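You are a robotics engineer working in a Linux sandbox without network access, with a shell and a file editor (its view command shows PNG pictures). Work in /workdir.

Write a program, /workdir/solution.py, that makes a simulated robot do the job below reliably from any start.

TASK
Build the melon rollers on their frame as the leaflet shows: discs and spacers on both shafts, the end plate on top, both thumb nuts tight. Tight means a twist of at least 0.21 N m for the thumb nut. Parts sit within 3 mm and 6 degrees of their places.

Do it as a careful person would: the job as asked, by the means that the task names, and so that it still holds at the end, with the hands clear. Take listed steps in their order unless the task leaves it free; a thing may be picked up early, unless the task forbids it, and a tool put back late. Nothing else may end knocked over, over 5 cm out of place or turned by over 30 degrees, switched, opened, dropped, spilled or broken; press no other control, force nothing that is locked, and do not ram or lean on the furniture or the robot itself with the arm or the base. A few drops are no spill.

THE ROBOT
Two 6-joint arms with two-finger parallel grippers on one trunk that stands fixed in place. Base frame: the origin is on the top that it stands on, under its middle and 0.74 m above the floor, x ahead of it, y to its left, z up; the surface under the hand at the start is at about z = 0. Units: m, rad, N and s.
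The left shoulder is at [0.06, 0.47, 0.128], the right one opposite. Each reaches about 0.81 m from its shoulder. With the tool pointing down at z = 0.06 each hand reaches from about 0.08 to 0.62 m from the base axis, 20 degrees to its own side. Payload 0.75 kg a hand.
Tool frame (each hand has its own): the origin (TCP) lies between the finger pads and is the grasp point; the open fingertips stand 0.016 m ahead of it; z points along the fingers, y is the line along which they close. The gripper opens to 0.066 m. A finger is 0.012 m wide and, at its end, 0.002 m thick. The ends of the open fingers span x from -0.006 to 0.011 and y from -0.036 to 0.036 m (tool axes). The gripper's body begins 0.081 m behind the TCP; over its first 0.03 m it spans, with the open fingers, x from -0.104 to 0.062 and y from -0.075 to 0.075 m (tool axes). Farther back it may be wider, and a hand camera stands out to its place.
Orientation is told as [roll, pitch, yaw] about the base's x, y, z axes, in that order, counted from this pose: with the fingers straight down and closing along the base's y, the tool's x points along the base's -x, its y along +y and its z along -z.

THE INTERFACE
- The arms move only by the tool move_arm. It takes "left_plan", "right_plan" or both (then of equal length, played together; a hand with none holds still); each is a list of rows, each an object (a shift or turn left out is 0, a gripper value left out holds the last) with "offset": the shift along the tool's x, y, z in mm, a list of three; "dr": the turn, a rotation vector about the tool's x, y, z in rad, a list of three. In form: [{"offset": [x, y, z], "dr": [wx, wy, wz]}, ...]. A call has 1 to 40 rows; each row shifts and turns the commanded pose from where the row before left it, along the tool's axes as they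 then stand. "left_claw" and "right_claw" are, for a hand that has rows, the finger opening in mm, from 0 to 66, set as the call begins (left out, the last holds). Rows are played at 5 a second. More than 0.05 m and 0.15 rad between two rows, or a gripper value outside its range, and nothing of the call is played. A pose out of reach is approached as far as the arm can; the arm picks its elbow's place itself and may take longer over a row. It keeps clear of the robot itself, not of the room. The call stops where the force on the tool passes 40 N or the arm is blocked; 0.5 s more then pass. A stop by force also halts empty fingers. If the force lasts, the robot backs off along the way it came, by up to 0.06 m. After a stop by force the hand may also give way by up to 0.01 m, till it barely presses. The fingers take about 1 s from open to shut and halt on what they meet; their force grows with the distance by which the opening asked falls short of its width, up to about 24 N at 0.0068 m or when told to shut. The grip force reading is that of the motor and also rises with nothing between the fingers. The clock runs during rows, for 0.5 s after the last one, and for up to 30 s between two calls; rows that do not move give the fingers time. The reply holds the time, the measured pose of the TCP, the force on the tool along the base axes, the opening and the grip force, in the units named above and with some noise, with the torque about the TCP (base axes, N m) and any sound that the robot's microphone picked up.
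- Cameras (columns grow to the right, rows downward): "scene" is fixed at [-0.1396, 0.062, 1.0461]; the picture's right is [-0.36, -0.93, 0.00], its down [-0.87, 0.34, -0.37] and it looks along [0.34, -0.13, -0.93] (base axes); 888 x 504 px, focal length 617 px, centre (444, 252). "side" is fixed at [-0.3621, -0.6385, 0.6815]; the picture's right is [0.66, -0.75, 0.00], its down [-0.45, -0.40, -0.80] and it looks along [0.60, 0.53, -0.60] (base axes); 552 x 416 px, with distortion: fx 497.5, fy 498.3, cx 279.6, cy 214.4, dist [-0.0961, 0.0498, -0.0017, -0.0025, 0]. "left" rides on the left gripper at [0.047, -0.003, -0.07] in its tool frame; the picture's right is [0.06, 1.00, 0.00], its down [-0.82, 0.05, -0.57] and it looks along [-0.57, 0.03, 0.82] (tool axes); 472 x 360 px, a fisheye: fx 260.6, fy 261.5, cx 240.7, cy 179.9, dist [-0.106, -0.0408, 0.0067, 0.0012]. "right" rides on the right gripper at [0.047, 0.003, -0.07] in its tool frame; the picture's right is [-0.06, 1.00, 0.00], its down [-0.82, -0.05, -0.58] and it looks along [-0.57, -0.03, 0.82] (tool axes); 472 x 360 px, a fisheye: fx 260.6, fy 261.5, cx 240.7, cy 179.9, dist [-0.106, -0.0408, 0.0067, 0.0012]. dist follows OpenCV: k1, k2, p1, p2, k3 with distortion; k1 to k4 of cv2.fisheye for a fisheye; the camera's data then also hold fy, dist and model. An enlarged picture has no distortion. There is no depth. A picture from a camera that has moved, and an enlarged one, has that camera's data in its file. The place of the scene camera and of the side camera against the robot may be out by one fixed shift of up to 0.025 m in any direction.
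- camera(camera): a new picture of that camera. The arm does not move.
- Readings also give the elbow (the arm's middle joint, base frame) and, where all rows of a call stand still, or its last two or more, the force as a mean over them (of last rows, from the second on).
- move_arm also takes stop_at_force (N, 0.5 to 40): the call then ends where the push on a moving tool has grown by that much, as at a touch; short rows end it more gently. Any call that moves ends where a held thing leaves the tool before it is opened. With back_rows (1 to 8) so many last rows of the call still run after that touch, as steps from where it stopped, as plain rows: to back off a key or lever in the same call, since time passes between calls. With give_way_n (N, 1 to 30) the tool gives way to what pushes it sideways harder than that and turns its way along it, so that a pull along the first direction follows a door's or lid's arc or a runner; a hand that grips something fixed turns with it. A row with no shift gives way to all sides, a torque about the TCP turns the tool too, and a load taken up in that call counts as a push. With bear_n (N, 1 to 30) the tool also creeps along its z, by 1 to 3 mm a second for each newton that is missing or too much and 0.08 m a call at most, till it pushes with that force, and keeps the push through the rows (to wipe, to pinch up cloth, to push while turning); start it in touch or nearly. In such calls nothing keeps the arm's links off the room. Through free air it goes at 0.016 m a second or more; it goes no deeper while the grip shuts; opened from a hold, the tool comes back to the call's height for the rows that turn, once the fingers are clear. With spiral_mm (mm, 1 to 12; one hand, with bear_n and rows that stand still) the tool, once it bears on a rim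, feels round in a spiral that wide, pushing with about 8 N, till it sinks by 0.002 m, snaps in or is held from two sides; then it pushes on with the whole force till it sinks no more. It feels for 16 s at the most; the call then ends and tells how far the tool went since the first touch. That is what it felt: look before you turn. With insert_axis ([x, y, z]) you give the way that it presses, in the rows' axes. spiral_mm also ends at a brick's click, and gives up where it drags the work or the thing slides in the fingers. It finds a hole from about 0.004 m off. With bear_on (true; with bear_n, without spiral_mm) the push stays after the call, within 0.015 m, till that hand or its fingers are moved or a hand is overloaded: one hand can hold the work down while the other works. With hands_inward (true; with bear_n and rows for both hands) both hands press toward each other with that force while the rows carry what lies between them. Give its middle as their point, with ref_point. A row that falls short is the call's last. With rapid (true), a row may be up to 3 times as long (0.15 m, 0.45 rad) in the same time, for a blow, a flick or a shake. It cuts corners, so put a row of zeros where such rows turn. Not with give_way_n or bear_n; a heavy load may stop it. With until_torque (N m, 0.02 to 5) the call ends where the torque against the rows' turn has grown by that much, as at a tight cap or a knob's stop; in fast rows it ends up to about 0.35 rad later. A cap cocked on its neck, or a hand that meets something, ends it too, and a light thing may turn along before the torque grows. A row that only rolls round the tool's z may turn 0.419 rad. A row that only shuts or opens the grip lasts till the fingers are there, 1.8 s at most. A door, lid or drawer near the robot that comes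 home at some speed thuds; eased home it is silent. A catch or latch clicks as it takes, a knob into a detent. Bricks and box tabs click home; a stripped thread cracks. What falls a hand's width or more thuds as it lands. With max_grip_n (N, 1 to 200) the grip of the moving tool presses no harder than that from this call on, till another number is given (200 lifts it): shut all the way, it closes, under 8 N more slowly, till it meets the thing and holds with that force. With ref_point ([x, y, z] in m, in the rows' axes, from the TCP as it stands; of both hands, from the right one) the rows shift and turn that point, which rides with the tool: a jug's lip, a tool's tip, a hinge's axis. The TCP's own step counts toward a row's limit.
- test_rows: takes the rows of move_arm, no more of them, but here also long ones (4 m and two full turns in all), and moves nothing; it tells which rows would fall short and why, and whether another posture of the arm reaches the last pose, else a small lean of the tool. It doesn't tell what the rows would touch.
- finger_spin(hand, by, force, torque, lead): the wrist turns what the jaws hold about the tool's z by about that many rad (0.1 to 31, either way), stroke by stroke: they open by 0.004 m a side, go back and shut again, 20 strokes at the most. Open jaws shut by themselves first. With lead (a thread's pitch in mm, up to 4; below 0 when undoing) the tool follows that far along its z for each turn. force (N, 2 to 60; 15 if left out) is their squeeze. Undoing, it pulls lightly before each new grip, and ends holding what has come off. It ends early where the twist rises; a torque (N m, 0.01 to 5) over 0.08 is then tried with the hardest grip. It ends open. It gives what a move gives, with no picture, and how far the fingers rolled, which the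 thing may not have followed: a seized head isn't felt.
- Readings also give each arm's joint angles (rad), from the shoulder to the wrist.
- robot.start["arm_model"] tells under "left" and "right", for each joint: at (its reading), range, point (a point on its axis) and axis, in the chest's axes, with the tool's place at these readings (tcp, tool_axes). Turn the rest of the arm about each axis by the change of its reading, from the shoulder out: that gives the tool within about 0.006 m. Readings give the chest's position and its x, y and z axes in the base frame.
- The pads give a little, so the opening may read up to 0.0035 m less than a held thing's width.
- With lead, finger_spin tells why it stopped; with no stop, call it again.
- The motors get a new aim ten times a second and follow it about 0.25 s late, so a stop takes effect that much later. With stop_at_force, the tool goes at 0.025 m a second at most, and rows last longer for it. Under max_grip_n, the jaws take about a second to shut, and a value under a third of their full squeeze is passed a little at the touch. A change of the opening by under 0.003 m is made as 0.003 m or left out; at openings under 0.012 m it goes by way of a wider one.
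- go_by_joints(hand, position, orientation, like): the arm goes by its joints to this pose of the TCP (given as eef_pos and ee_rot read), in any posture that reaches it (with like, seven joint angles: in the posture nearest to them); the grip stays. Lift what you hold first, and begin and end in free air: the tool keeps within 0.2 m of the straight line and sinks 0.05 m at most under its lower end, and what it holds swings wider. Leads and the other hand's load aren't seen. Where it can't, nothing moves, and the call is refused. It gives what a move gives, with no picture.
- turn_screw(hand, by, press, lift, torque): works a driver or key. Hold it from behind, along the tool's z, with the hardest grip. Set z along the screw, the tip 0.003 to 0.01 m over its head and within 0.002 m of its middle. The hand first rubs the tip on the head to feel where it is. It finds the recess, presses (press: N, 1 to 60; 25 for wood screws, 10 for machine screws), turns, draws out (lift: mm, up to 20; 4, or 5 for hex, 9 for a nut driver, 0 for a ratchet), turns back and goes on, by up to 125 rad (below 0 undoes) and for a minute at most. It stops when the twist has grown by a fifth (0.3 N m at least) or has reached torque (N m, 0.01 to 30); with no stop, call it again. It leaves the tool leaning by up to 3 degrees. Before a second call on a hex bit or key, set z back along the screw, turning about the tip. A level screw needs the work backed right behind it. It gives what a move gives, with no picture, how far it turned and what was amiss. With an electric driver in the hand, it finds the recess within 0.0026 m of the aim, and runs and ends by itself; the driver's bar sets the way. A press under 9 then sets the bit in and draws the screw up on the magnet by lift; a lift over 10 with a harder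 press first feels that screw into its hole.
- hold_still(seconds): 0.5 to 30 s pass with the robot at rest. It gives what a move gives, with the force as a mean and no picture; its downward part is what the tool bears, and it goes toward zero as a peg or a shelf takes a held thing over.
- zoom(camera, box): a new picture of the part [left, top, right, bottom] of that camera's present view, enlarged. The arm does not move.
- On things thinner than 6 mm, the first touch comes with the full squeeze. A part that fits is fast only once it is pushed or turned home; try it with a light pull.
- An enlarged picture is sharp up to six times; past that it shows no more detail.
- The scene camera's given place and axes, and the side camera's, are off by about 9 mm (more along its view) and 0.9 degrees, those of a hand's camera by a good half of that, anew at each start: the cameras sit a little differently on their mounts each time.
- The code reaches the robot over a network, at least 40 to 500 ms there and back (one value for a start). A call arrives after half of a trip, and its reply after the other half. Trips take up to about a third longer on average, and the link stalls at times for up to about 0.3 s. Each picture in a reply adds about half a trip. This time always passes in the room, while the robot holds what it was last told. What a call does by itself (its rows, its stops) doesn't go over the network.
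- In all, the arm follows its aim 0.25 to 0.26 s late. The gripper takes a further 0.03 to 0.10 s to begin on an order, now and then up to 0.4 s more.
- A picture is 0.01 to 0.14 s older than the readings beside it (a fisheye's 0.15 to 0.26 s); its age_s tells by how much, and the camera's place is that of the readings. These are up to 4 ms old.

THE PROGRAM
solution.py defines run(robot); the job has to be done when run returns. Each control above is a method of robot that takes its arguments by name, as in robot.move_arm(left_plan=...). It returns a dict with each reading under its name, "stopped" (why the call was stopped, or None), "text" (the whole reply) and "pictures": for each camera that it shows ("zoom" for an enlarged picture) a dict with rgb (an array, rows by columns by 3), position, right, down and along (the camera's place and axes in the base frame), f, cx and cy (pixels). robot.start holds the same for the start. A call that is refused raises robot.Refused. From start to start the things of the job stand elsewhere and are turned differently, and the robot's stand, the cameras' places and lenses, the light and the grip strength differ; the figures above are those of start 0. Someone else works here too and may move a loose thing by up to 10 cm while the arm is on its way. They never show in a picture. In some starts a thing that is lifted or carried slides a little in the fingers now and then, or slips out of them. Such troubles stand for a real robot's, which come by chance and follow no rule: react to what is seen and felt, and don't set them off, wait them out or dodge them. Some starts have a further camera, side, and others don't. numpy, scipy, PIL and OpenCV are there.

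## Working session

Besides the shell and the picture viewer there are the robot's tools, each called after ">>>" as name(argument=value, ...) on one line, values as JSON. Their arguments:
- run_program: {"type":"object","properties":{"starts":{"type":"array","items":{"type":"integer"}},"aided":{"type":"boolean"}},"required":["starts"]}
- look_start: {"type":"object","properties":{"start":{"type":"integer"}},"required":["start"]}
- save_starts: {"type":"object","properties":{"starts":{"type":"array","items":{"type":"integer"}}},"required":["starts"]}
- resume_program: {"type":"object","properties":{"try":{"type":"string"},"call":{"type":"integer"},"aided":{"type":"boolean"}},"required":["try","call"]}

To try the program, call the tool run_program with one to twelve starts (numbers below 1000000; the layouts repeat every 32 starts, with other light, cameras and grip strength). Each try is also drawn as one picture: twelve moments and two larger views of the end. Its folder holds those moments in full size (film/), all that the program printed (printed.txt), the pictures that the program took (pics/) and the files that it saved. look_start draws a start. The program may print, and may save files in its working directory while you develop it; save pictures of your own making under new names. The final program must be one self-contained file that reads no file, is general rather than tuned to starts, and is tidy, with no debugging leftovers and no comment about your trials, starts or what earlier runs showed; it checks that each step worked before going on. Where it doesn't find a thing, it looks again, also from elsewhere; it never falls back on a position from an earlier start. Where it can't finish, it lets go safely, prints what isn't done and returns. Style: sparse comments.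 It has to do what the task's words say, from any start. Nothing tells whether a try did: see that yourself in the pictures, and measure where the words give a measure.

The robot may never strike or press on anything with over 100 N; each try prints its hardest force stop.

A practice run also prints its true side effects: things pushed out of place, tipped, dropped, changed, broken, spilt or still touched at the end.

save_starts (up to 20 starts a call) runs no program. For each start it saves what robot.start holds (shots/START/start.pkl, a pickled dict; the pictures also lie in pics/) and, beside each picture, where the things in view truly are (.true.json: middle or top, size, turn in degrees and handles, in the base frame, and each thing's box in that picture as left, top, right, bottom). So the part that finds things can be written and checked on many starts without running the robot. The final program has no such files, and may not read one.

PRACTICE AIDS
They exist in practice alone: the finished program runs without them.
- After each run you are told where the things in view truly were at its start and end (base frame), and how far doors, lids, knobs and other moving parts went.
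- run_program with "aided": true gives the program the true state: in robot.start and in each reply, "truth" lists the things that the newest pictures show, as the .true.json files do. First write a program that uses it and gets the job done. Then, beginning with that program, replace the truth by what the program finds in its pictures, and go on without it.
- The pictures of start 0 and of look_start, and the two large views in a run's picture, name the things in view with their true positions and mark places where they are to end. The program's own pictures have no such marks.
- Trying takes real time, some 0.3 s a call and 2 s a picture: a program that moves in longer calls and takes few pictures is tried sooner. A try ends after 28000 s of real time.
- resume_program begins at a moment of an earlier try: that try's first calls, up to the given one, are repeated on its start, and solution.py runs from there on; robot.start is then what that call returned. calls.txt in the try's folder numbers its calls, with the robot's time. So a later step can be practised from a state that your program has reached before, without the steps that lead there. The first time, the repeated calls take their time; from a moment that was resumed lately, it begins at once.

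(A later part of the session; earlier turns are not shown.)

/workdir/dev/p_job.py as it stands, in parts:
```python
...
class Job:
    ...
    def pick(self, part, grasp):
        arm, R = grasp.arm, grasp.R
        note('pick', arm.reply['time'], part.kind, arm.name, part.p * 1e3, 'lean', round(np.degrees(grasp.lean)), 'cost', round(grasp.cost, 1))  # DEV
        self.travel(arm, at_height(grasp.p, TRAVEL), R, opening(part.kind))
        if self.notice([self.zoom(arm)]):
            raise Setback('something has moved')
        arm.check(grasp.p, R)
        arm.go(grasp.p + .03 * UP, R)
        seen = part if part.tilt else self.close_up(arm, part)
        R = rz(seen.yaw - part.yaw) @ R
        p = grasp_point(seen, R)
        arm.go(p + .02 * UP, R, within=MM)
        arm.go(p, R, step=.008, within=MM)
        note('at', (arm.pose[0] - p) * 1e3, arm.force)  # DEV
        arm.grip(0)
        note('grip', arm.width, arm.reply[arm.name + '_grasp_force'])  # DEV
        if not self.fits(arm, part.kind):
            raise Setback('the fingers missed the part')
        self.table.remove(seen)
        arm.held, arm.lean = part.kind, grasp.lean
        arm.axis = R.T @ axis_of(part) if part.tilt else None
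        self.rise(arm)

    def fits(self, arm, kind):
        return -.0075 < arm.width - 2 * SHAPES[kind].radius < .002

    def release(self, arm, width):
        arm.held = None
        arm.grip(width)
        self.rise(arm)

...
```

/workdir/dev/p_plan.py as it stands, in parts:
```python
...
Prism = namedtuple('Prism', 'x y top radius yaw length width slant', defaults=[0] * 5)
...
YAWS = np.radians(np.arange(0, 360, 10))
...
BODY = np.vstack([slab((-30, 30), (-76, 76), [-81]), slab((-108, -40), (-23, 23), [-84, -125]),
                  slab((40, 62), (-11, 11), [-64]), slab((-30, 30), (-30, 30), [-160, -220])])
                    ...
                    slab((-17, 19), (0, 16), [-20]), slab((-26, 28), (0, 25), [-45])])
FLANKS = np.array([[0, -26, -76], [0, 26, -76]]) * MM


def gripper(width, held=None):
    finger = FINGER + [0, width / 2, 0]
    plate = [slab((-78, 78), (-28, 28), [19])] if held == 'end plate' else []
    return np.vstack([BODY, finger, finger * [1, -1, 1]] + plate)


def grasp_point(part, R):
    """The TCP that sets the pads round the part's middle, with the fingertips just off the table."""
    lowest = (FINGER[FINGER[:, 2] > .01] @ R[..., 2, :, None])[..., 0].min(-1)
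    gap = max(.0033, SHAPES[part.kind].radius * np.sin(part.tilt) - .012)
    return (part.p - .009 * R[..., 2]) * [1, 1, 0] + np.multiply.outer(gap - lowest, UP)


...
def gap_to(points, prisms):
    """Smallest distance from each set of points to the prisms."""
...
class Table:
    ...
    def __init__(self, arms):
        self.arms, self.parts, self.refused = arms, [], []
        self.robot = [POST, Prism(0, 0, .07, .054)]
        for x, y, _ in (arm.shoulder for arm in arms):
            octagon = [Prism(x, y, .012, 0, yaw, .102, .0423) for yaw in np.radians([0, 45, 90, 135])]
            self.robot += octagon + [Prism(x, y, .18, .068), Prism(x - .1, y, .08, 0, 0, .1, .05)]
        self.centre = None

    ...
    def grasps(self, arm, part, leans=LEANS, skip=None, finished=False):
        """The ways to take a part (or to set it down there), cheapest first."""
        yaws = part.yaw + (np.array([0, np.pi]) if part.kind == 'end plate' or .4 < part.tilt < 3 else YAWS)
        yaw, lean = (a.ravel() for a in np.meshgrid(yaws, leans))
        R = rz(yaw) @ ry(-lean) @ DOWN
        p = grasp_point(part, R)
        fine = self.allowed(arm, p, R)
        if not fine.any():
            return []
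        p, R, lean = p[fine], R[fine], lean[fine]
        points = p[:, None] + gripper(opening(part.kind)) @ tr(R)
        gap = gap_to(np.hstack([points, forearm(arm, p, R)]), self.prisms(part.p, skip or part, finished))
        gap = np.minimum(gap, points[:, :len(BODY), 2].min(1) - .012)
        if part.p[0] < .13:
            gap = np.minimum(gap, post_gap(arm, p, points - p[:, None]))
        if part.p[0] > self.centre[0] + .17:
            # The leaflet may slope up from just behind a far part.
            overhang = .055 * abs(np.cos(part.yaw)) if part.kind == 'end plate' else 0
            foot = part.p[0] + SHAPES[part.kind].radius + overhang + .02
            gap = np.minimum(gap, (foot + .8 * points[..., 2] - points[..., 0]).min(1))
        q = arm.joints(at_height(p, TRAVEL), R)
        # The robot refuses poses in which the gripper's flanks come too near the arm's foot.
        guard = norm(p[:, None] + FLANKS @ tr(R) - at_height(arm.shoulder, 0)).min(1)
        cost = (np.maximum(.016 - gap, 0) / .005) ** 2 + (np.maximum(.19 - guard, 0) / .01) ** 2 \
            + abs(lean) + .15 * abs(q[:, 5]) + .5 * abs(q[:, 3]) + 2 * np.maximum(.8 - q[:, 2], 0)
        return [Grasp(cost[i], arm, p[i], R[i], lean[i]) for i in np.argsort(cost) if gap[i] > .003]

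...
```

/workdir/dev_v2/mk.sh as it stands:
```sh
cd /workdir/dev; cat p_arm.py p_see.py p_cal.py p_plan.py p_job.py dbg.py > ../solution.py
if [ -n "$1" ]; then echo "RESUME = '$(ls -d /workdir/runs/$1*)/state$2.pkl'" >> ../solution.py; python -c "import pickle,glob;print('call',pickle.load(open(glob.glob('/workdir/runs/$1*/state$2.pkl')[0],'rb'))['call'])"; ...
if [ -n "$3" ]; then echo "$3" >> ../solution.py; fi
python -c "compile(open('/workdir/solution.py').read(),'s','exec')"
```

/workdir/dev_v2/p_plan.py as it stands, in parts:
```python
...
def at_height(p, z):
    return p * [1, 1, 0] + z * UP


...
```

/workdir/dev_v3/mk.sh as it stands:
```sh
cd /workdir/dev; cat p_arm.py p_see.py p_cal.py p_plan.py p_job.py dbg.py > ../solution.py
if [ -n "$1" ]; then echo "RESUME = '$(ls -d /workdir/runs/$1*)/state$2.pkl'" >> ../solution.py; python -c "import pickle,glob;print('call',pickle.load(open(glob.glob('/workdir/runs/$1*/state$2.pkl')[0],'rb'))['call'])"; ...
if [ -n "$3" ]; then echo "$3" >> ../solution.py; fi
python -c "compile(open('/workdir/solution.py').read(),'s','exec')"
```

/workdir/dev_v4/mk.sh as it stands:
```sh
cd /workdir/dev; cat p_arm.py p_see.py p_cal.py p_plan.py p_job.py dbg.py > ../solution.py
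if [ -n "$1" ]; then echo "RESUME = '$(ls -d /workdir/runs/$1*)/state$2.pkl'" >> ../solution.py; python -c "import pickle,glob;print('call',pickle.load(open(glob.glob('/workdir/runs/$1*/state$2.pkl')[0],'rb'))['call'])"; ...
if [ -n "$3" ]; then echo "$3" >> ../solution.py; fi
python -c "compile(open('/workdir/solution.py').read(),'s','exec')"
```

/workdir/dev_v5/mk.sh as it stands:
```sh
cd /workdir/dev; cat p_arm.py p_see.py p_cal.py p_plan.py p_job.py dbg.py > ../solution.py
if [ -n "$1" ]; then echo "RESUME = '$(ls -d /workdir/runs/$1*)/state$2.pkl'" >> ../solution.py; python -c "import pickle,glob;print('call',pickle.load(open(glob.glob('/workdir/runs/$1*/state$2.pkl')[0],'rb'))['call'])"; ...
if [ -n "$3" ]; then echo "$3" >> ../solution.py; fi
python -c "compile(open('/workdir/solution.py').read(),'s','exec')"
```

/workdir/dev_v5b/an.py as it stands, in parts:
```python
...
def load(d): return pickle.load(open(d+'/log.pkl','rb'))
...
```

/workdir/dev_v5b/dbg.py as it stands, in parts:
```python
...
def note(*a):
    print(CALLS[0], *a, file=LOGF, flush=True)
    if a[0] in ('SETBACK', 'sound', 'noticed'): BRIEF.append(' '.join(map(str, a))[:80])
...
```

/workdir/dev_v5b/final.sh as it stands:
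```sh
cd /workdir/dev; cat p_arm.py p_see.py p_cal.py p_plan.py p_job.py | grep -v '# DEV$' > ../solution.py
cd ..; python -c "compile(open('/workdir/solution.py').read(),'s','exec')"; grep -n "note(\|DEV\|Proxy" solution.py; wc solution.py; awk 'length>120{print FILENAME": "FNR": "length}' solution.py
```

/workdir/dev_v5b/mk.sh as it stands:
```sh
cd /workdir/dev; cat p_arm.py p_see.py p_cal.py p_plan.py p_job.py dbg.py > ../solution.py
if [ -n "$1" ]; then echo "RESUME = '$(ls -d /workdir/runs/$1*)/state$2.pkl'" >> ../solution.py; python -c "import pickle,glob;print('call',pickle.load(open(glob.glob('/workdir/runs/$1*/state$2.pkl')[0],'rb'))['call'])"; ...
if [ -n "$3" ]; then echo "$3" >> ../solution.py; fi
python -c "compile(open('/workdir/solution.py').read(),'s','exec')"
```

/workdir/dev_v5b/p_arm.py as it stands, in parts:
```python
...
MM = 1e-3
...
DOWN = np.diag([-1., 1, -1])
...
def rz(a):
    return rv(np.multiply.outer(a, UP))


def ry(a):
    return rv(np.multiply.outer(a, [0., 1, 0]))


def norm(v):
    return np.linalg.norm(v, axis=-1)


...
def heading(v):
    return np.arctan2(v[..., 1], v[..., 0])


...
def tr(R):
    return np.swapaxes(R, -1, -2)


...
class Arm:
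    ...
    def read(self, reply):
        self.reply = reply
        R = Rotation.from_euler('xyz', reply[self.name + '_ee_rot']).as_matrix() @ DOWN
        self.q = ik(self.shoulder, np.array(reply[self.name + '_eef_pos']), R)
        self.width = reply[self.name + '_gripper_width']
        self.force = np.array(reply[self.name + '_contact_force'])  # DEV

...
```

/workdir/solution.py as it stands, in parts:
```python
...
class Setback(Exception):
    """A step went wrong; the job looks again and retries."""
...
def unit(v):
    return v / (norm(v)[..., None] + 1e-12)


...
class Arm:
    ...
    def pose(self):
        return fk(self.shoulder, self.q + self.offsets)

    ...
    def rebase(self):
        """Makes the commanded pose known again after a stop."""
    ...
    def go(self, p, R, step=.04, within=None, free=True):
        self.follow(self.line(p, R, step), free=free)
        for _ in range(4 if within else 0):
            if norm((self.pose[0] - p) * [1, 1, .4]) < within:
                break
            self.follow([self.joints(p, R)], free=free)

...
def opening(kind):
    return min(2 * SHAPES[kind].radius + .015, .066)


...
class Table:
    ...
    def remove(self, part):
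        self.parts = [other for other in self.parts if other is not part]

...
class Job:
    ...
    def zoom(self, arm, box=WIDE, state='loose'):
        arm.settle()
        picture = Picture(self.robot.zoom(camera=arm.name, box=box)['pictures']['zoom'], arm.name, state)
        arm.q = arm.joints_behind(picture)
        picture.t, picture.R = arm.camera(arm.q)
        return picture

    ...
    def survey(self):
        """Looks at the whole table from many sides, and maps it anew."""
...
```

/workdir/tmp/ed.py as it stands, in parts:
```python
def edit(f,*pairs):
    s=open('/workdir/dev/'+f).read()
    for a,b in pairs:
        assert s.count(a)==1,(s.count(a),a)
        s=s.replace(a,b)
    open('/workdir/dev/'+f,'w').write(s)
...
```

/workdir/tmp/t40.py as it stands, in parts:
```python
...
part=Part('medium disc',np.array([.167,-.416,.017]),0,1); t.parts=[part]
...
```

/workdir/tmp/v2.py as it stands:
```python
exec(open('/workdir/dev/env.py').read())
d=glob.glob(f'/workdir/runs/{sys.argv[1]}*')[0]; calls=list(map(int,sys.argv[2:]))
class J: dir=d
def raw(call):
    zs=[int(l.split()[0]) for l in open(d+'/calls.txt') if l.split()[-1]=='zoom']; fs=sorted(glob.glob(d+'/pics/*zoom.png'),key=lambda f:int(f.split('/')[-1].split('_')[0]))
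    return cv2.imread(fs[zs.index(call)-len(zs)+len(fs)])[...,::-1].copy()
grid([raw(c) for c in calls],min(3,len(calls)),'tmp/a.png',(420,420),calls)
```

View /workdir/tmp/a.png

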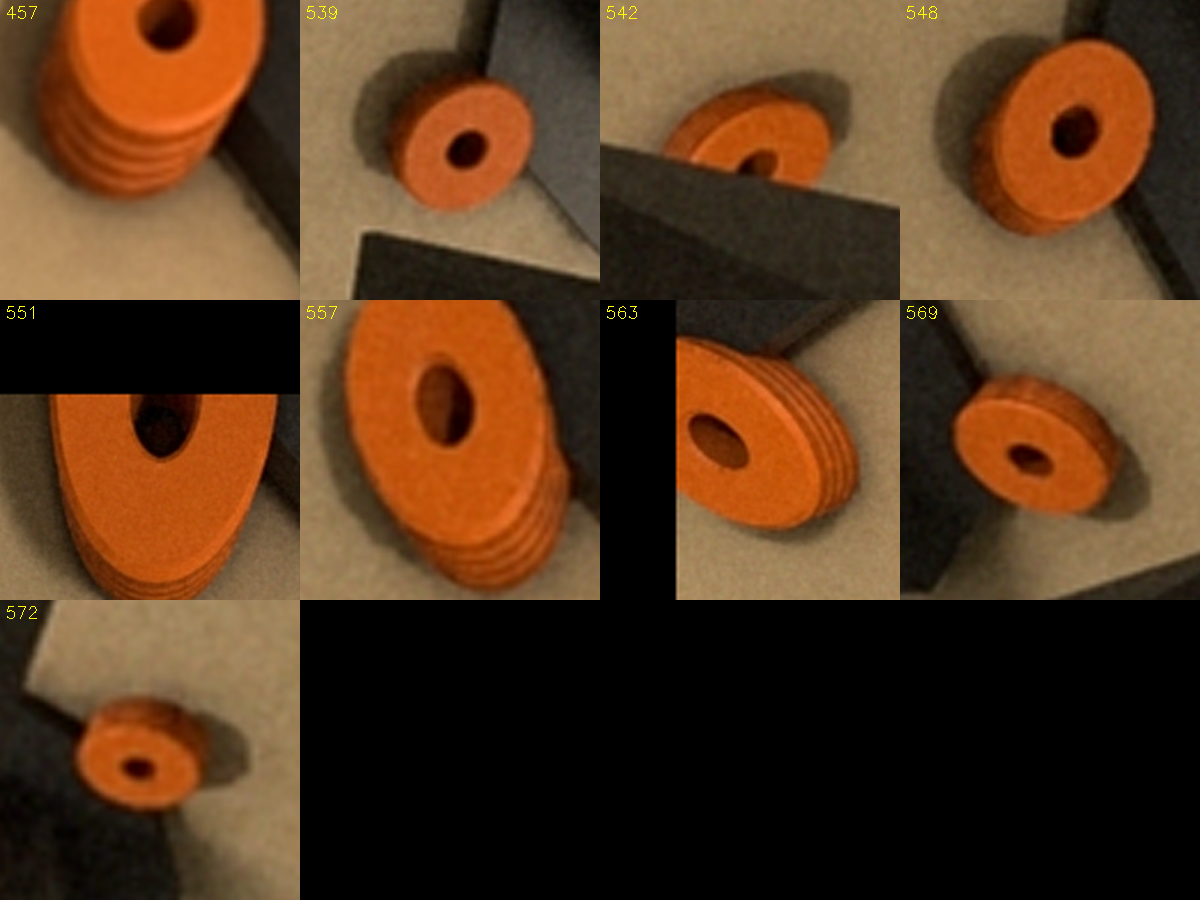

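```bash
cd /workdir && cat > tmp/t46.py <<'E'
exec(open('/workdir/dev/env.py').read())
from scipy.optimize import differential_evolution
P,R,bad,new=pickle.load(open('tmp/guardS.pkl','rb'))
keep=bad|(P[:,2]<.13); P,R,bad,new=P[keep],R[keep],bad[keep],new[keep]
fing=gripper(.066)[len(BODY):]
F=P[:,None]+fing@tr(R); Fr=norm(F[...,:2]); Fz=F[...,2]
B=P[:,None]+BODY@tr(R); Br=norm(B[...,:2]); Bz=B[...,2]
def cyl(r,z,R0,h): return np.hypot(np.maximum(r-R0,0),np.maximum(z-h,0)).min(1)
def model(x):
    R0,h,m,R1,h1=x
    d=np.minimum(cyl(Fr,Fz,R0,h),cyl(Br,Bz,R0,h))
    d=np.minimum(d,np.minimum(cyl(Fr,Fz,R1,h1),cyl(Br,Bz,R1,h1)))
    return d-m
def loss(x):
    d=model(x); return np.log1p(np.exp(np.where(bad,d,-d)/.002)).sum()
r=differential_evolution(loss,[(.07,.12),(.03,.12),(0.001,.04),(.02,.09),(.1,.25)],seed=0,maxiter=25,popsize=8,polish=False)
d=model(r.x); print(r.x*1e3,r.fun,'missed',(bad&(d>0)).sum(),'false',(~bad&(d<0)).sum(),len(bad),bad.sum())
print(np.percentile(d[bad],[50,90,99,100])*1e3,np.percentile(d[~bad],[0,.5,2])*1e3)
print(np.sort(d[bad&new])[-10:]*1e3,np.sort(d[~bad&new])[:10]*1e3)
E
time python tmp/t46.py
```

```text
[109.68  80.19   3.2   31.89 124.14] 558.0123366008268 missed 131 false 127 5589 438
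[-2.23  2.78  7.27 19.83] [-3.2  -3.2  -0.15]
[0.65 0.65 1.26 1.26 1.52 1.52 2.29 2.53 2.72 3.64] [-3.2  -3.2  -3.2  -3.2  -3.2  -3.2  -3.2  -2.86 -1.53 -1.53]
real	0m22.103s
user	0m21.535s
sys	0m0.123s
```

```bash
cd /workdir && python - <<'E'
import sys; sys.path.insert(0,'tmp')
from ed import edit
edit('p_plan.py',
("""            octagon = [Prism(x, y, .012, 0, yaw, .102, .0423) for yaw in np.radians([0, 45, 90, 135])]
            self.robot += octagon + [Prism(x, y, .18, .068), Prism(x - .1, y, .08, 0, 0, .1, .05)]
""","""            self.robot += [Prism(x, y, .08, .108), Prism(x, y, .18, .068), Prism(x - .1, y, .08, 0, 0, .1, .05)]
"""),
("""FLANKS = np.array([[0, -26, -76], [0, 26, -76]]) * MM
""",""),
("""        yaws = part.yaw + (np.array([0, np.pi]) if part.kind == 'end plate' or .4 < part.tilt < 3 else YAWS)
        yaw, lean = (a.ravel() for a in np.meshgrid(yaws, leans))
        R = rz(yaw) @ ry(-lean) @ DOWN
        p = grasp_point(part, R)
""","""        out, oblong = at_height(part.p - arm.shoulder, 0), part.kind == 'end plate' or .4 < part.tilt < 3
        yaws = part.yaw + np.array([0, np.pi]) if oblong else heading(out) + YAWS
        yaw, lean = (a.ravel() for a in np.meshgrid(yaws, leans))
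        R = rz(yaw) @ ry(-lean) @ DOWN
        # Next to the arm's foot, a leaning hand takes the part a little off its middle.
        shift = np.clip(.13 - norm(out), 0, .007) * np.cos(yaw - heading(out)) * (lean != 0)
        p = grasp_point(part, R) + shift[:, None] * rz(yaw)[..., 0]
"""),
("""        # The robot refuses poses in which the gripper's flanks come too near the arm's foot.
        guard = norm(p[:, None] + FLANKS @ tr(R) - at_height(arm.shoulder, 0)).min(1)
        cost = (np.maximum(.016 - gap, 0) / .005) ** 2 + (np.maximum(.19 - guard, 0) / .01) ** 2 \\
            + abs(lean) + .15 * abs(q[:, 5]) + .5 * abs(q[:, 3]) + 2 * np.maximum(.8 - q[:, 2], 0)
""","""        cost = (np.maximum(.016 - gap, 0) / .005) ** 2 + abs(lean) + .15 * abs(q[:, 5]) + .5 * abs(q[:, 3]) \\
            + 2 * np.maximum(.8 - q[:, 2], 0)
"""))
edit('p_job.py',
("""        R = rz(seen.yaw - part.yaw) @ R
        p = grasp_point(seen, R)
""","""        p, R = grasp.p + seen.p - part.p, rz(seen.yaw - part.yaw) @ R
"""))
E
python tmp/t40.py | head -7 | cut -c1-250; cat tmp/t36.py
cat > tmp/t47.py <<'E'
exec(open('/workdir/dev/env.py').read())
P,R,bad,new=pickle.load(open('tmp/guardS.pkl','rb'))
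g=gap_to(P[:,None]+gripper(.066)@tr(R),[Prism(0,0,.08,.108),Prism(0,0,.18,.068)])
fl=norm(P[:,None]+np.array([[0,-26,-76],[0,26,-76]])*MM@tr(R)).min(1)
for lo,hi in ((-99,0),(0,3),(3,6),(6,9),(9,12),(12,16),(16,25),(25,999)):
    m=(g*1e3>=lo)&(g*1e3<hi); print(lo,hi,m.sum(),bad[m].sum(), 'flank<.18:',(m&(fl<.18)).sum(),bad[m&(fl<.18)].sum())
E
python tmp/t47.py
```

```text
[ 0.06 -0.47  0.13] [ 1.16  0.19  0.13 -2.65  0.06  0.66]
(0, 0) [(27, -18, np.float64(1.3)), (27, -25, np.float64(1.6)), (27, -31, np.float64(1.8)), (37, -18, np.float64(4.6)), (17, -18, np.float64(4.6)), (37, -25, np.float64(5.0)), (17, -25, np.float64(5.1)), (37, -31, np.float64(5.2)), (17, -31, np.float
(0.002, 0) [(26, -18, np.float64(0.8)), (26, -25, np.float64(1.0)), (26, -31, np.float64(1.1)), (36, -18, np.float64(3.3)), (16, -18, np.float64(3.3)), (36, -25, np.float64(3.7)), (16, -25, np.float64(3.7)), (36, -31, np.float64(3.9)), (26, -10, np.f
(-0.002, 0) [(27, -18, np.float64(2.2)), (27, -25, np.float64(2.5)), (27, -31, np.float64(2.7)), (37, -18, np.float64(6.1)), (17, -18, np.float64(6.2)), (37, -25, np.float64(6.6)), (17, -25, np.float64(6.6)), (37, -31, np.float64(6.9)), (17, -31, np.
(0, 0.002) [(28, -18, np.float64(1.0)), (28, -25, np.float64(1.3)), (28, -31, np.float64(1.4)), (38, -18, np.float64(3.9)), (18, -18, np.float64(3.9)), (38, -25, np.float64(4.3)), (18, -25, np.float64(4.3)), (38, -31, np.float64(4.5)), (18, -31, np.f
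(0, -0.002) [(26, -18, np.float64(1.7)), (26, -25, np.float64(2.0)), (26, -31, np.float64(2.2)), (36, -18, np.float64(5.3)), (16, -18, np.float64(5.4)), (36, -25, np.float64(5.8)), (16, -25, np.float64(5.8)), (36, -31, np.float64(6.0)), (16, -31, np.
(-0.003, -0.002) [(27, -18, np.float64(3.2)), (27, -25, np.float64(3.6)), (27, -31, np.float64(3.8))] True
exec(open('/workdir/dev/env.py').read())
from multiprocessing import Pool
def work(run):
    out=[]
    for k in range(0,16):
        job=job_of(run,k); t=job.table; t.jig=Prism(*t.jig); t.robot=Table(job.arms).robot
        m=t.next_move(*job.todo[0])
        if m is None: out.append((run,k,None)); continue
        part,g,direct=m
        guard=min(norm(g.p+g.R@[0,s*.026,-.076]-at_height(g.arm.shoulder,0)) for s in (1,-1))
        out.append((run,k,part.kind,(part.p[:2]*1e3).round().tolist(),g.arm.name,round(np.degrees(g.lean)),round(np.degrees(heading(g.R[:,0]))),direct,round(float(guard),3),round(float(g.cost),1)))
    return out
with Pool(2) as p: R=sum(p.map(work,[os.path.basename(d) for d in sorted(glob.glob('runs/03[345]_*'))]),[])
pickle.dump(R,open(sys.argv[1],'wb'))
-99 0 292 178 flank<.18: 61 55
0 3 213 101 flank<.18: 35 21
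3 6 298 100 flank<.18: 37 9
6 9 350 45 flank<.18: 13 3
9 12 442 11 flank<.18: 3 0
12 16 543 1 flank<.18: 0 0
16 25 1177 2 flank<.18: 0 0
25 999 4650 0 flank<.18: 0 0
```

```bash
cd /workdir && bash dev/mk.sh 044_start30024 11; cat >> solution.py <<'E'
_build = Job.build
def build(self):
    for a in self.arms:
        a.read(self.robot.hold_still(seconds=.5)); a.rebase()
    self.survey(); self.todo = self.todo[:2]; _build(self)
Job.build = build
E
(timeout 550 python tmp/t36.py tmp/dec_c.pkl && python -c "
import pickle,glob
R=pickle.load(open('tmp/dec_c.pkl','rb')); print(len(R),[r for r in R if r[2] is None]); print('relays',sum(not r[7] for r in R if r[2]), 'cost>4',[(r[0][4:],)+r[1:] for r in R if r[2] and r[-1]>4])"; ls tmp/*.pkl)
```

```text
call 484
512 []
relays 134 cost>4 [('start83', 12, 'large disc', [354.0, 39.0], 'left', 0, 144, True, 0.522, 4.8)]
tmp/ba0.pkl
tmp/ba2.pkl
tmp/ba6.pkl
tmp/cal13.pkl
tmp/cal19.pkl
tmp/cal22.pkl
tmp/cal27.pkl
tmp/cal8.pkl
tmp/dec_c.pkl
tmp/grey.pkl
tmp/guardS.pkl
tmp/layouts.pkl
tmp/new.pkl
tmp/old.pkl
```

>>> resume_program(try="043_start30024", call=573)

```text
start 30024: the program ran to its end; ended at 1365 s after 169 calls; force stops 0; side effects: none; picture: runs/054_start30024/film.png
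truly, at the start (base frame, m): large disc middle [0.33, -0.09, 0.009], turned 30.0 degrees; large disc middle [0.23, 0.284, 0.009], turned -177.0 degrees; medium disc middle [0.23, -0.473, 0.009], turned -44.0 degrees; medium disc middle [0.102, 0.181, 0.009], turned 62.0 degrees; small disc middle [0.199, 0.177, 0.009], turned 16.0 degrees; small disc middle [0.151, -0.176, 0.009], turned 149.0 degrees; spacer sleeve middle [0.351, 0.228, 0.01], turned -150.0 degrees; spacer sleeve middle [0.108, 0.305, 0.01], turned -6.0 degrees; small disc middle [0.341, -0.224, 0.009], turned -34.0 degrees; small disc middle [0.346, 0.031, 0.009], turned -48.0 degrees; medium disc middle [-0.105, 0.042, 0.009], turned 155.0 degrees; medium disc middle [0.225, -0.344, 0.009], turned 167.0 degrees; large disc middle [0.153, 0.106, 0.009], turned -80.0 degrees; large disc middle [0.056, -0.314, 0.009], turned -19.0 degrees; end plate middle [0.222, -0.022, 0.006], turned 76.0 degrees; thumb nut middle [0.322, 0.125, 0.009], turned 77.0 degrees
truly, at the end (base frame, m): large disc middle [0.125, -0.094, 0.021], turned 64.0 degrees; large disc middle [0.125, -0.005, 0.021], turned 148.0 degrees; medium disc middle [0.167, -0.416, 0.009], turned -45.0 degrees; medium disc middle [0.125, -0.005, 0.038], turned 58.0 degrees; small disc middle [0.125, -0.006, 0.055], turned -6.0 degrees; small disc middle [0.125, -0.094, 0.091], turned 150.0 degrees; spacer sleeve middle [0.125, -0.005, 0.073], turned 171.0 degrees; spacer sleeve middle [0.125, -0.094, 0.073], turned 63.0 degrees; small disc middle [0.124, -0.094, 0.055], turned 11.0 degrees; small disc middle [0.125, -0.005, 0.092], turned -82.0 degrees; medium disc middle [0.125, -0.094, 0.108], turned 74.0 degrees; medium disc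 middle [0.125, -0.094, 0.038], turned -146.0 degrees; large disc middle [0.153, 0.106, 0.009], turned -80.0 degrees; large disc middle [0.056, -0.314, 0.009], turned -19.0 degrees; end plate middle [0.222, -0.022, 0.006], turned 76.0 degrees; thumb nut middle [0.322, 0.125, 0.009], turned 77.0 degrees
Traceback (most recent call last):
  File "solution.py", line 1484, in run
    job.build()
    ~~~~~~~~~^^
  File "solution.py", line 1543, in build
    self.survey(); self.todo = self.todo[:2]; _build(self)
                                              ~~~~~~^^^^^^
  File "solution.py", line 1462, in build
    self.add(*self.todo[0])
    ~~~~~~~~^^^^^^^^^^^^^^^
  File "solution.py", line 1452, in add
    self.offer(self.fetch(kind, side), side)
               ~~~~~~~~~~^^^^^^^^^^^^
  File "solution.py", line 1293, in fetch
    raise Stuck(f'no {kind} was found within reach')
<run_path>.Stuck: no medium disc was found within reach
Stopped: no medium disc was found within reach. Not done: medium disc (shaft 2), large disc (shaft 1)
time 1365.3 left 2 SETBACK 1216.0 the hand fell short
```

```bash
cd /workdir && sed -n '/566 map/,$p' runs/054*/log.txt | cut -c1-300 | head -20; awk '$1>572 && $1<670' runs/054*/calls.txt | tail -20 | head -20 | tr '\n' ' '
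```

```text
566 map [('end', [217, -23], 7.6), ('lar', [53, -317], 5.2), ('lar', [148, 106], 8.6), ('med', [164, -418], 5.1), ('thu', [-22, -299], 2.1), ('thu', [318, 124], 7.2)]
566 STEP 15 ('medium disc', 1) 1203.2
566 pick 1203.2 medium disc right [ 164.1 -418.3   17. ] lean -18 cost 3.3
570 keys {'every row is in reach': ''}
571 keys {'right hand out of reach, approached as far as the arm can': "row 4 (row 4: the arm would meet the robot's body; short by 0.015 m and 0.0 rad)"}
571 SETBACK 1216.0 the hand fell short
582 creep [0.1 1.4 0.2]
585 creep [1.4 0.3 0.2]
588 creep [0.9 1.4 0.1]
591 creep [0.2 1.1 0.2]
594 creep [-0.   1.4 -0. ]
600 creep [-0.2  1.3  0.4]
603 creep [0.3 1.6 0.1]
609 creep [-0.2  0.6  0.2]
615 creep [ 0.7 -0.1  0.2]
628 creep [-0.2 -0.7  0.1]
652 creep [ 0.6 -0.2 -0.1]
653 map [('end', [217, -23], 7.7), ('lar', [53, -317], 5.3), ('lar', [148, 106], 8.6), ('med', [164, -418], 5.0), ('thu', [-22, -298], 2.1), ('thu', [318, 124], 6.7)]
650 1192.5 s hold_still 651 1192.8 s zoom 652 1195.7 s move_arm 653 1196.9 s hold_still 654 1197.2 s zoom 655 1203.2 s move_arm 656 1212.5 s move_arm 657 1213.8 s hold_still 658 1214.0 s zoom 659 1214.5 s test_rows 660 1216.0 s move_arm 661 1217.0 s go_by_joints 662 1218.3 s move_arm 663 1220.7 s move_arm 664 1223.7 s move_arm 665 1224.0 s zoom 666 1224.4 s zoom 667 1224.8 s zoom 668 1225.1 s zoom 669 1229.7 s move_arm 
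```

```bash
cd /workdir && sed -i 's/np.clip(.13 - norm(out), 0, .007)/np.clip(.131 - norm(out), 0, .014)/' dev/p_plan.py && bash dev/mk.sh 044_start30024 11; cat >> solution.py <<'E'
_build = Job.build
def build(self):
    for a in self.arms:
        a.read(self.robot.hold_still(seconds=.5)); a.rebase()
    self.survey(); self.todo = self.todo[:2]; _build(self)
Job.build = build
_rise = Job.rise
def rise(self, arm):
    if arm.held and arm.lean and arm.pose[0][2] < .05: self.zoom(arm); _rise(self, arm); self.zoom(arm); note('rose', arm.width)
    _rise(self, arm)
Job.rise = rise
E
```

```text
call 484
```

>>> resume_program(try="043_start30024", call=573)

```text
start 30024: the program ran to its end; ended at 1427 s after 208 calls; force stops 1, the hardest at 41 N; side effects: none; picture: runs/055_start30024/film.png
truly, at the start (base frame, m): large disc middle [0.33, -0.09, 0.009], turned 30.0 degrees; large disc middle [0.23, 0.284, 0.009], turned -177.0 degrees; medium disc middle [0.23, -0.473, 0.009], turned -44.0 degrees; medium disc middle [0.102, 0.181, 0.009], turned 62.0 degrees; small disc middle [0.199, 0.177, 0.009], turned 16.0 degrees; small disc middle [0.151, -0.176, 0.009], turned 149.0 degrees; spacer sleeve middle [0.351, 0.228, 0.01], turned -150.0 degrees; spacer sleeve middle [0.108, 0.305, 0.01], turned -6.0 degrees; small disc middle [0.341, -0.224, 0.009], turned -34.0 degrees; small disc middle [0.346, 0.031, 0.009], turned -48.0 degrees; medium disc middle [-0.105, 0.042, 0.009], turned 155.0 degrees; medium disc middle [0.225, -0.344, 0.009], turned 167.0 degrees; large disc middle [0.153, 0.106, 0.009], turned -80.0 degrees; large disc middle [0.056, -0.314, 0.009], turned -19.0 degrees; end plate middle [0.222, -0.022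, 0.006], turned 76.0 degrees; thumb nut middle [0.322, 0.125, 0.009], turned 77.0 degrees
truly, at the end (base frame, m): large disc middle [0.125, -0.094, 0.021], turned 64.0 degrees; large disc middle [0.125, -0.006, 0.021], turned 148.0 degrees; medium disc middle [0.125, -0.006, 0.108], turned 7.0 degrees; medium disc middle [0.125, -0.006, 0.038], turned 58.0 degrees; small disc middle [0.125, -0.006, 0.055], turned -6.0 degrees; small disc middle [0.125, -0.094, 0.091], turned 150.0 degrees; spacer sleeve middle [0.125, -0.006, 0.073], turned 171.0 degrees; spacer sleeve middle [0.125, -0.094, 0.073], turned 63.0 degrees; small disc middle [0.124, -0.094, 0.054], turned 11.0 degrees; small disc middle [0.125, -0.005, 0.091], turned -82.0 degrees; medium disc middle [0.125, -0.094, 0.108], turned 74.0 degrees; medium disc middle [0.125, -0.094, 0.037], turned -146.0 degrees; large disc middle [0.125, -0.094, 0.125], turned -21.0 degrees; large disc middle [0.056, -0.314, 0.009], turned -19.0 degrees; end plate middle [0.222, -0.022, 0.006], turned 76.0 degrees; thumb nut middle [0.322, 0.125, 0.009], turned 77.0 degrees
time 1427.3 left 0 SETBACK 1238.6 stopped in row 5 (right hand): the force on the tool passed its l|noticed medium disc [ 226.9 -147.4   17. ] 4.001807507187004
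```

```bash
cd /workdir && sed -n '/566 map/,$p' runs/055*/log.txt | grep -v -E "creep|keys" | cut -c1-200 | head -30
```

```text
566 map [('end', [217, -23], 7.6), ('lar', [53, -317], 5.3), ('lar', [148, 106], 8.6), ('med', [164, -418], 5.1), ('thu', [-22, -298], 2.1), ('thu', [318, 124], 6.8)]
566 STEP 15 ('medium disc', 1) 1203.0
566 pick 1203.0 medium disc right [ 164.2 -418.2   17. ] lean -18 cost 0.6
573 close [ 0.2  0.1 -0.7] 0.9
575 at [0.6 0.  0.2] [-0.3 -0.1 -0.2]
576 grip 0.0376 31.5
581 rose 0.0355
581 put [ 220. -160.   17.]
587 SETBACK 1238.6 stopped in row 5 (right hand): the force on the tool passed its limit at 41 N (the readings are from after the stop); the commanded pose is now the me
604 noticed medium disc [ 226.9 -147.4   17. ] 4.001807507187004
604 pick 1271.7 medium disc right [ 226.9 -147.4   17. ] lean 0 cost 0.1
611 close [ 0.1 -0.1  0.9] 0.77
614 at [0.4 0.8 0.1] [ 3.5  6.4 -1.2]
615 grip 0.0382 32.0
619 held medium disc [-0.2 -0.2 -2.4] [0.6 0.2 0.4] 0.82
620 stub 1 [-0.9 -4.2  1.7] 0.76
626 lower [ 0.5  0.3 -9.6] [ 2.2 11.1  3.4]
628 lower [-0.   0.1 -9.8] [ 0.6 -0.3 -1.8]
629 down [-0.1  0.2 -0.7] [ 0.1  2.8 -2.2]
634 seated medium disc 1 [-0.2 -0.7  2.4] [0.1 0.  0. ] 0.92 ['medium disc']
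634 STEP 16 ('large disc', 0) 1324.0
634 pick 1133.2 large disc left [148.4 106.   17. ] lean 18 cost 0.3
642 close [0.3 0.7 1.2] 0.9
646 at [ 0.1  0.4 -0.7] [ 0.1 -0.6 -2.1]
647 grip 0.0467 31.3
652 rose 0.0467
652 put [280. -80.  17.]
660 pick 1332.2 large disc right [280. -80.  17.] lean 0 cost 0.2
668 close [ 2.4 -0.8  0.6] 0.82
672 at [0.4 0.5 0.4] [ 1.4  0.3 -1.2]
```

```bash
cd /workdir && awk '$1>655 && $1<690 {printf "%s:%s ", $1,$NF}' runs/055*/calls.txt; python tmp/v2.py 055 $(awk '$1>658 && $1<700 && $NF=="zoom" {print $1}' runs/055*/calls.txt | head -6)
```

```text
656:move_arm 657:hold_still 658:zoom 659:test_rows 660:move_arm 661:hold_still 662:zoom 663:move_arm 664:move_arm 665:move_arm 666:hold_still 667:zoom 668:move_arm 669:hold_still 670:zoom 671:move_arm 672:hold_still 673:zoom 674:test_rows 675:move_arm 676:move_arm 677:move_arm 678:move_arm 679:move_arm 680:hold_still 681:zoom 682:move_arm 683:hold_still 684:zoom 685:move_arm 686:hold_still 687:zoom 688:move_arm 689:move_arm 
```

View /workdir/tmp/a.png

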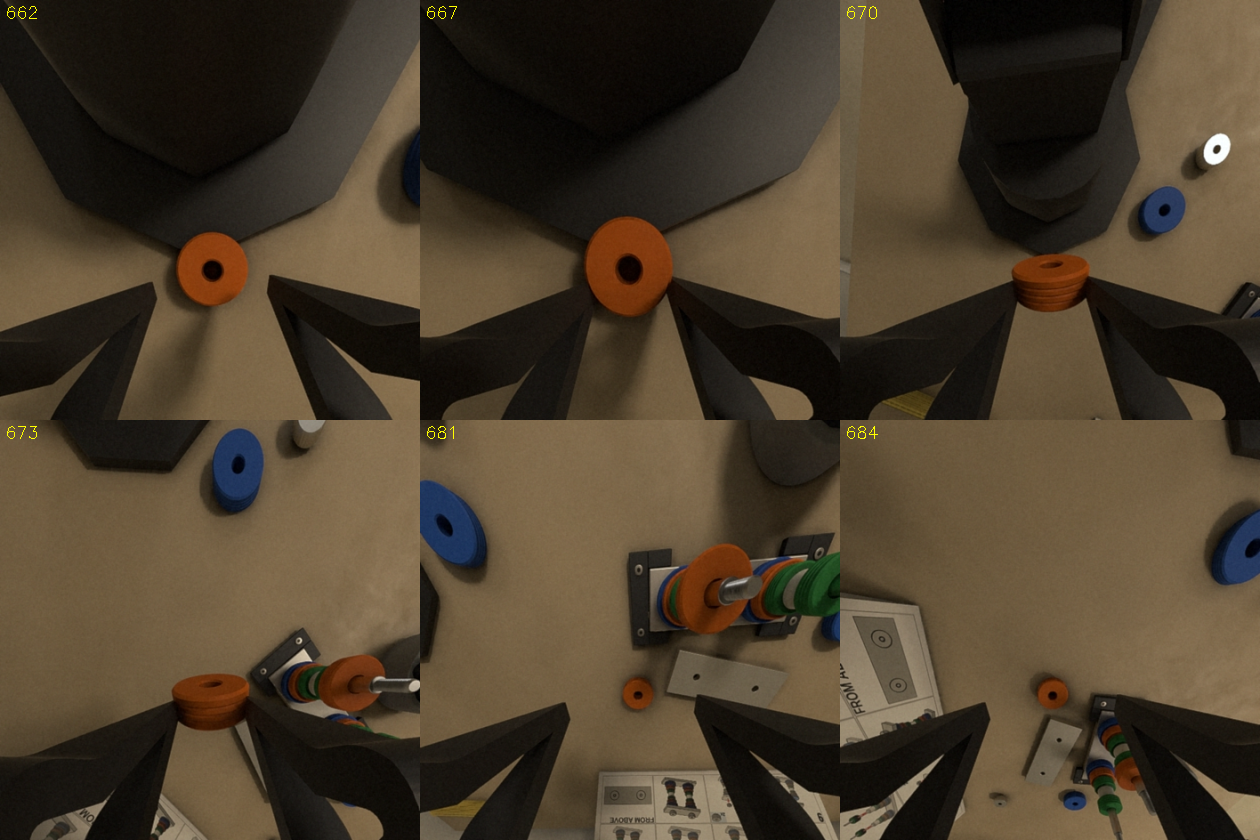

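```bash
cd /workdir && python - <<'E'
import sys; sys.path.insert(0,'tmp')
from ed import edit
edit('p_job.py',
("""        self.table.remove(seen)
        arm.held, arm.lean = part.kind, grasp.lean
""","""        self.table.remove(seen)
        shift = p - grasp_point(seen, R)
        if norm(shift) > 3 * MM:
            self.table.parts.append(seen._replace(p=seen.p + .02 * unit(shift)))
            arm.go(p + .02 * unit(shift), R, step=.005, free=False)
            self.release(arm, opening(part.kind))
            raise Setback('the part had to be drawn away from the robot first')
        arm.held, arm.lean = part.kind, grasp.lean
"""))
E
bash dev/mk.sh 044_start30024 11; cat >> solution.py <<'E'
_build = Job.build
def build(self):
    for a in self.arms:
        a.read(self.robot.hold_still(seconds=.5)); a.rebase()
    self.survey(); self.todo = self.todo[:1]; _build(self)
Job.build = build
E
```

```text
call 484
```

>>> resume_program(try="043_start30024", call=573)

```text
start 30024: the program ran to its end; ended at 1314 s after 146 calls; force stops 0; side effects: none; picture: runs/056_start30024/film.png
truly, at the start (base frame, m): large disc middle [0.33, -0.09, 0.009], turned 30.0 degrees; large disc middle [0.23, 0.284, 0.009], turned -177.0 degrees; medium disc middle [0.23, -0.473, 0.009], turned -44.0 degrees; medium disc middle [0.102, 0.181, 0.009], turned 62.0 degrees; small disc middle [0.199, 0.177, 0.009], turned 16.0 degrees; small disc middle [0.151, -0.176, 0.009], turned 149.0 degrees; spacer sleeve middle [0.351, 0.228, 0.01], turned -150.0 degrees; spacer sleeve middle [0.108, 0.305, 0.01], turned -6.0 degrees; small disc middle [0.341, -0.224, 0.009], turned -34.0 degrees; small disc middle [0.346, 0.031, 0.009], turned -48.0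 degrees; medium disc middle [-0.105, 0.042, 0.009], turned 155.0 degrees; medium disc middle [0.225, -0.344, 0.009], turned 167.0 degrees; large disc middle [0.153, 0.106, 0.009], turned -80.0 degrees; large disc middle [0.056, -0.314, 0.009], turned -19.0 degrees; end plate middle [0.222, -0.022, 0.006], turned 76.0 degrees; thumb nut middle [0.322, 0.125, 0.009], turned 77.0 degrees
truly, at the end (base frame, m): large disc middle [0.125, -0.094, 0.021], turned 64.0 degrees; large disc middle [0.125, -0.005, 0.021], turned 148.0 degrees; medium disc middle [0.125, -0.006, 0.108], turned 8.0 degrees; medium disc middle [0.125, -0.005, 0.038], turned 58.0 degrees; small disc middle [0.125, -0.006, 0.055], turned -6.0 degrees; small disc middle [0.125, -0.094, 0.091], turned 150.0 degrees; spacer sleeve middle [0.125, -0.005, 0.073], turned 171.0 degrees; spacer sleeve middle [0.125, -0.094, 0.073], turned 63.0 degrees; small disc middle [0.124, -0.094, 0.055], turned 11.0 degrees; small disc middle [0.125, -0.005, 0.091], turned -82.0 degrees; medium disc middle [0.125, -0.094, 0.108], turned 74.0 degrees; medium disc middle [0.125, -0.094, 0.038], turned -146.0 degrees; large disc middle [0.153, 0.106, 0.009], turned -80.0 degrees; large disc middle [0.056, -0.314, 0.009], turned -19.0 degrees; end plate middle [0.222, -0.022, 0.006], turned 76.0 degrees; thumb nut middle [0.322, 0.125, 0.009], turned 77.0 degrees
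time 1313.7 left 0 SETBACK 1230.3 the part had to be drawn away from the robot first
```

```bash
cd /workdir && sed -n '/566 map/,$p' runs/056*/log.txt | grep -v -E "creep|keys" | cut -c1-200 | head -30
```

```text
566 map [('end', [217, -23], 8.4), ('lar', [53, -317], 5.3), ('lar', [148, 106], 8.6), ('med', [164, -418], 5.1), ('thu', [-22, -298], 2.1), ('thu', [318, 125], 6.7)]
566 STEP 16 ('medium disc', 1) 1203.0
566 pick 1203.0 medium disc right [ 164.3 -418.3   17. ] lean -18 cost 0.6
573 close [-0.1  0.3 -0.9] 0.89
575 at [-0.8 -0.6  0.2] [-5.5 -1.8  1.2]
576 grip 0.0376 32.0
579 SETBACK 1230.3 the part had to be drawn away from the robot first
579 pick 1230.3 medium disc right [ 182.1 -409.1   17. ] lean -25 cost 0.5
586 close [ 1.4  0.5 -0.9] 0.89
589 at [-0.6  0.3 -0.2] [ 3.1  1.1 -2.2]
590 grip 0.038 31.5
591 put [ 220. -160.   17.]
599 pick 1261.7 medium disc right [ 220. -160.   17.] lean 0 cost 0.1
606 close [-0.3  0.2  0.8] 0.79
608 at [-0.1  0.1 -0.7] [ 1.1  2.1 -0.3]
609 grip 0.038 31.9
613 held medium disc [ 0.4 -0.2 -1.9] [0.7 0.1 0.4] 0.83
614 stub 1 [-1.  -4.6  1.8] 0.78
617 lower [  0.   -0.9 -10.5] [ -1.3 -11.1  -7.8]
623 lower [ 0.5  0.8 -9.7] [ 0.   5.7 -0.3]
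624 down [0.4 1.1 0.2] [ 0.5 -4.1 -4.3]
629 seated medium disc 1 [0.1 0.5 2.6] [ 0.2 -0.  -0. ] 0.94 ['medium disc']
```

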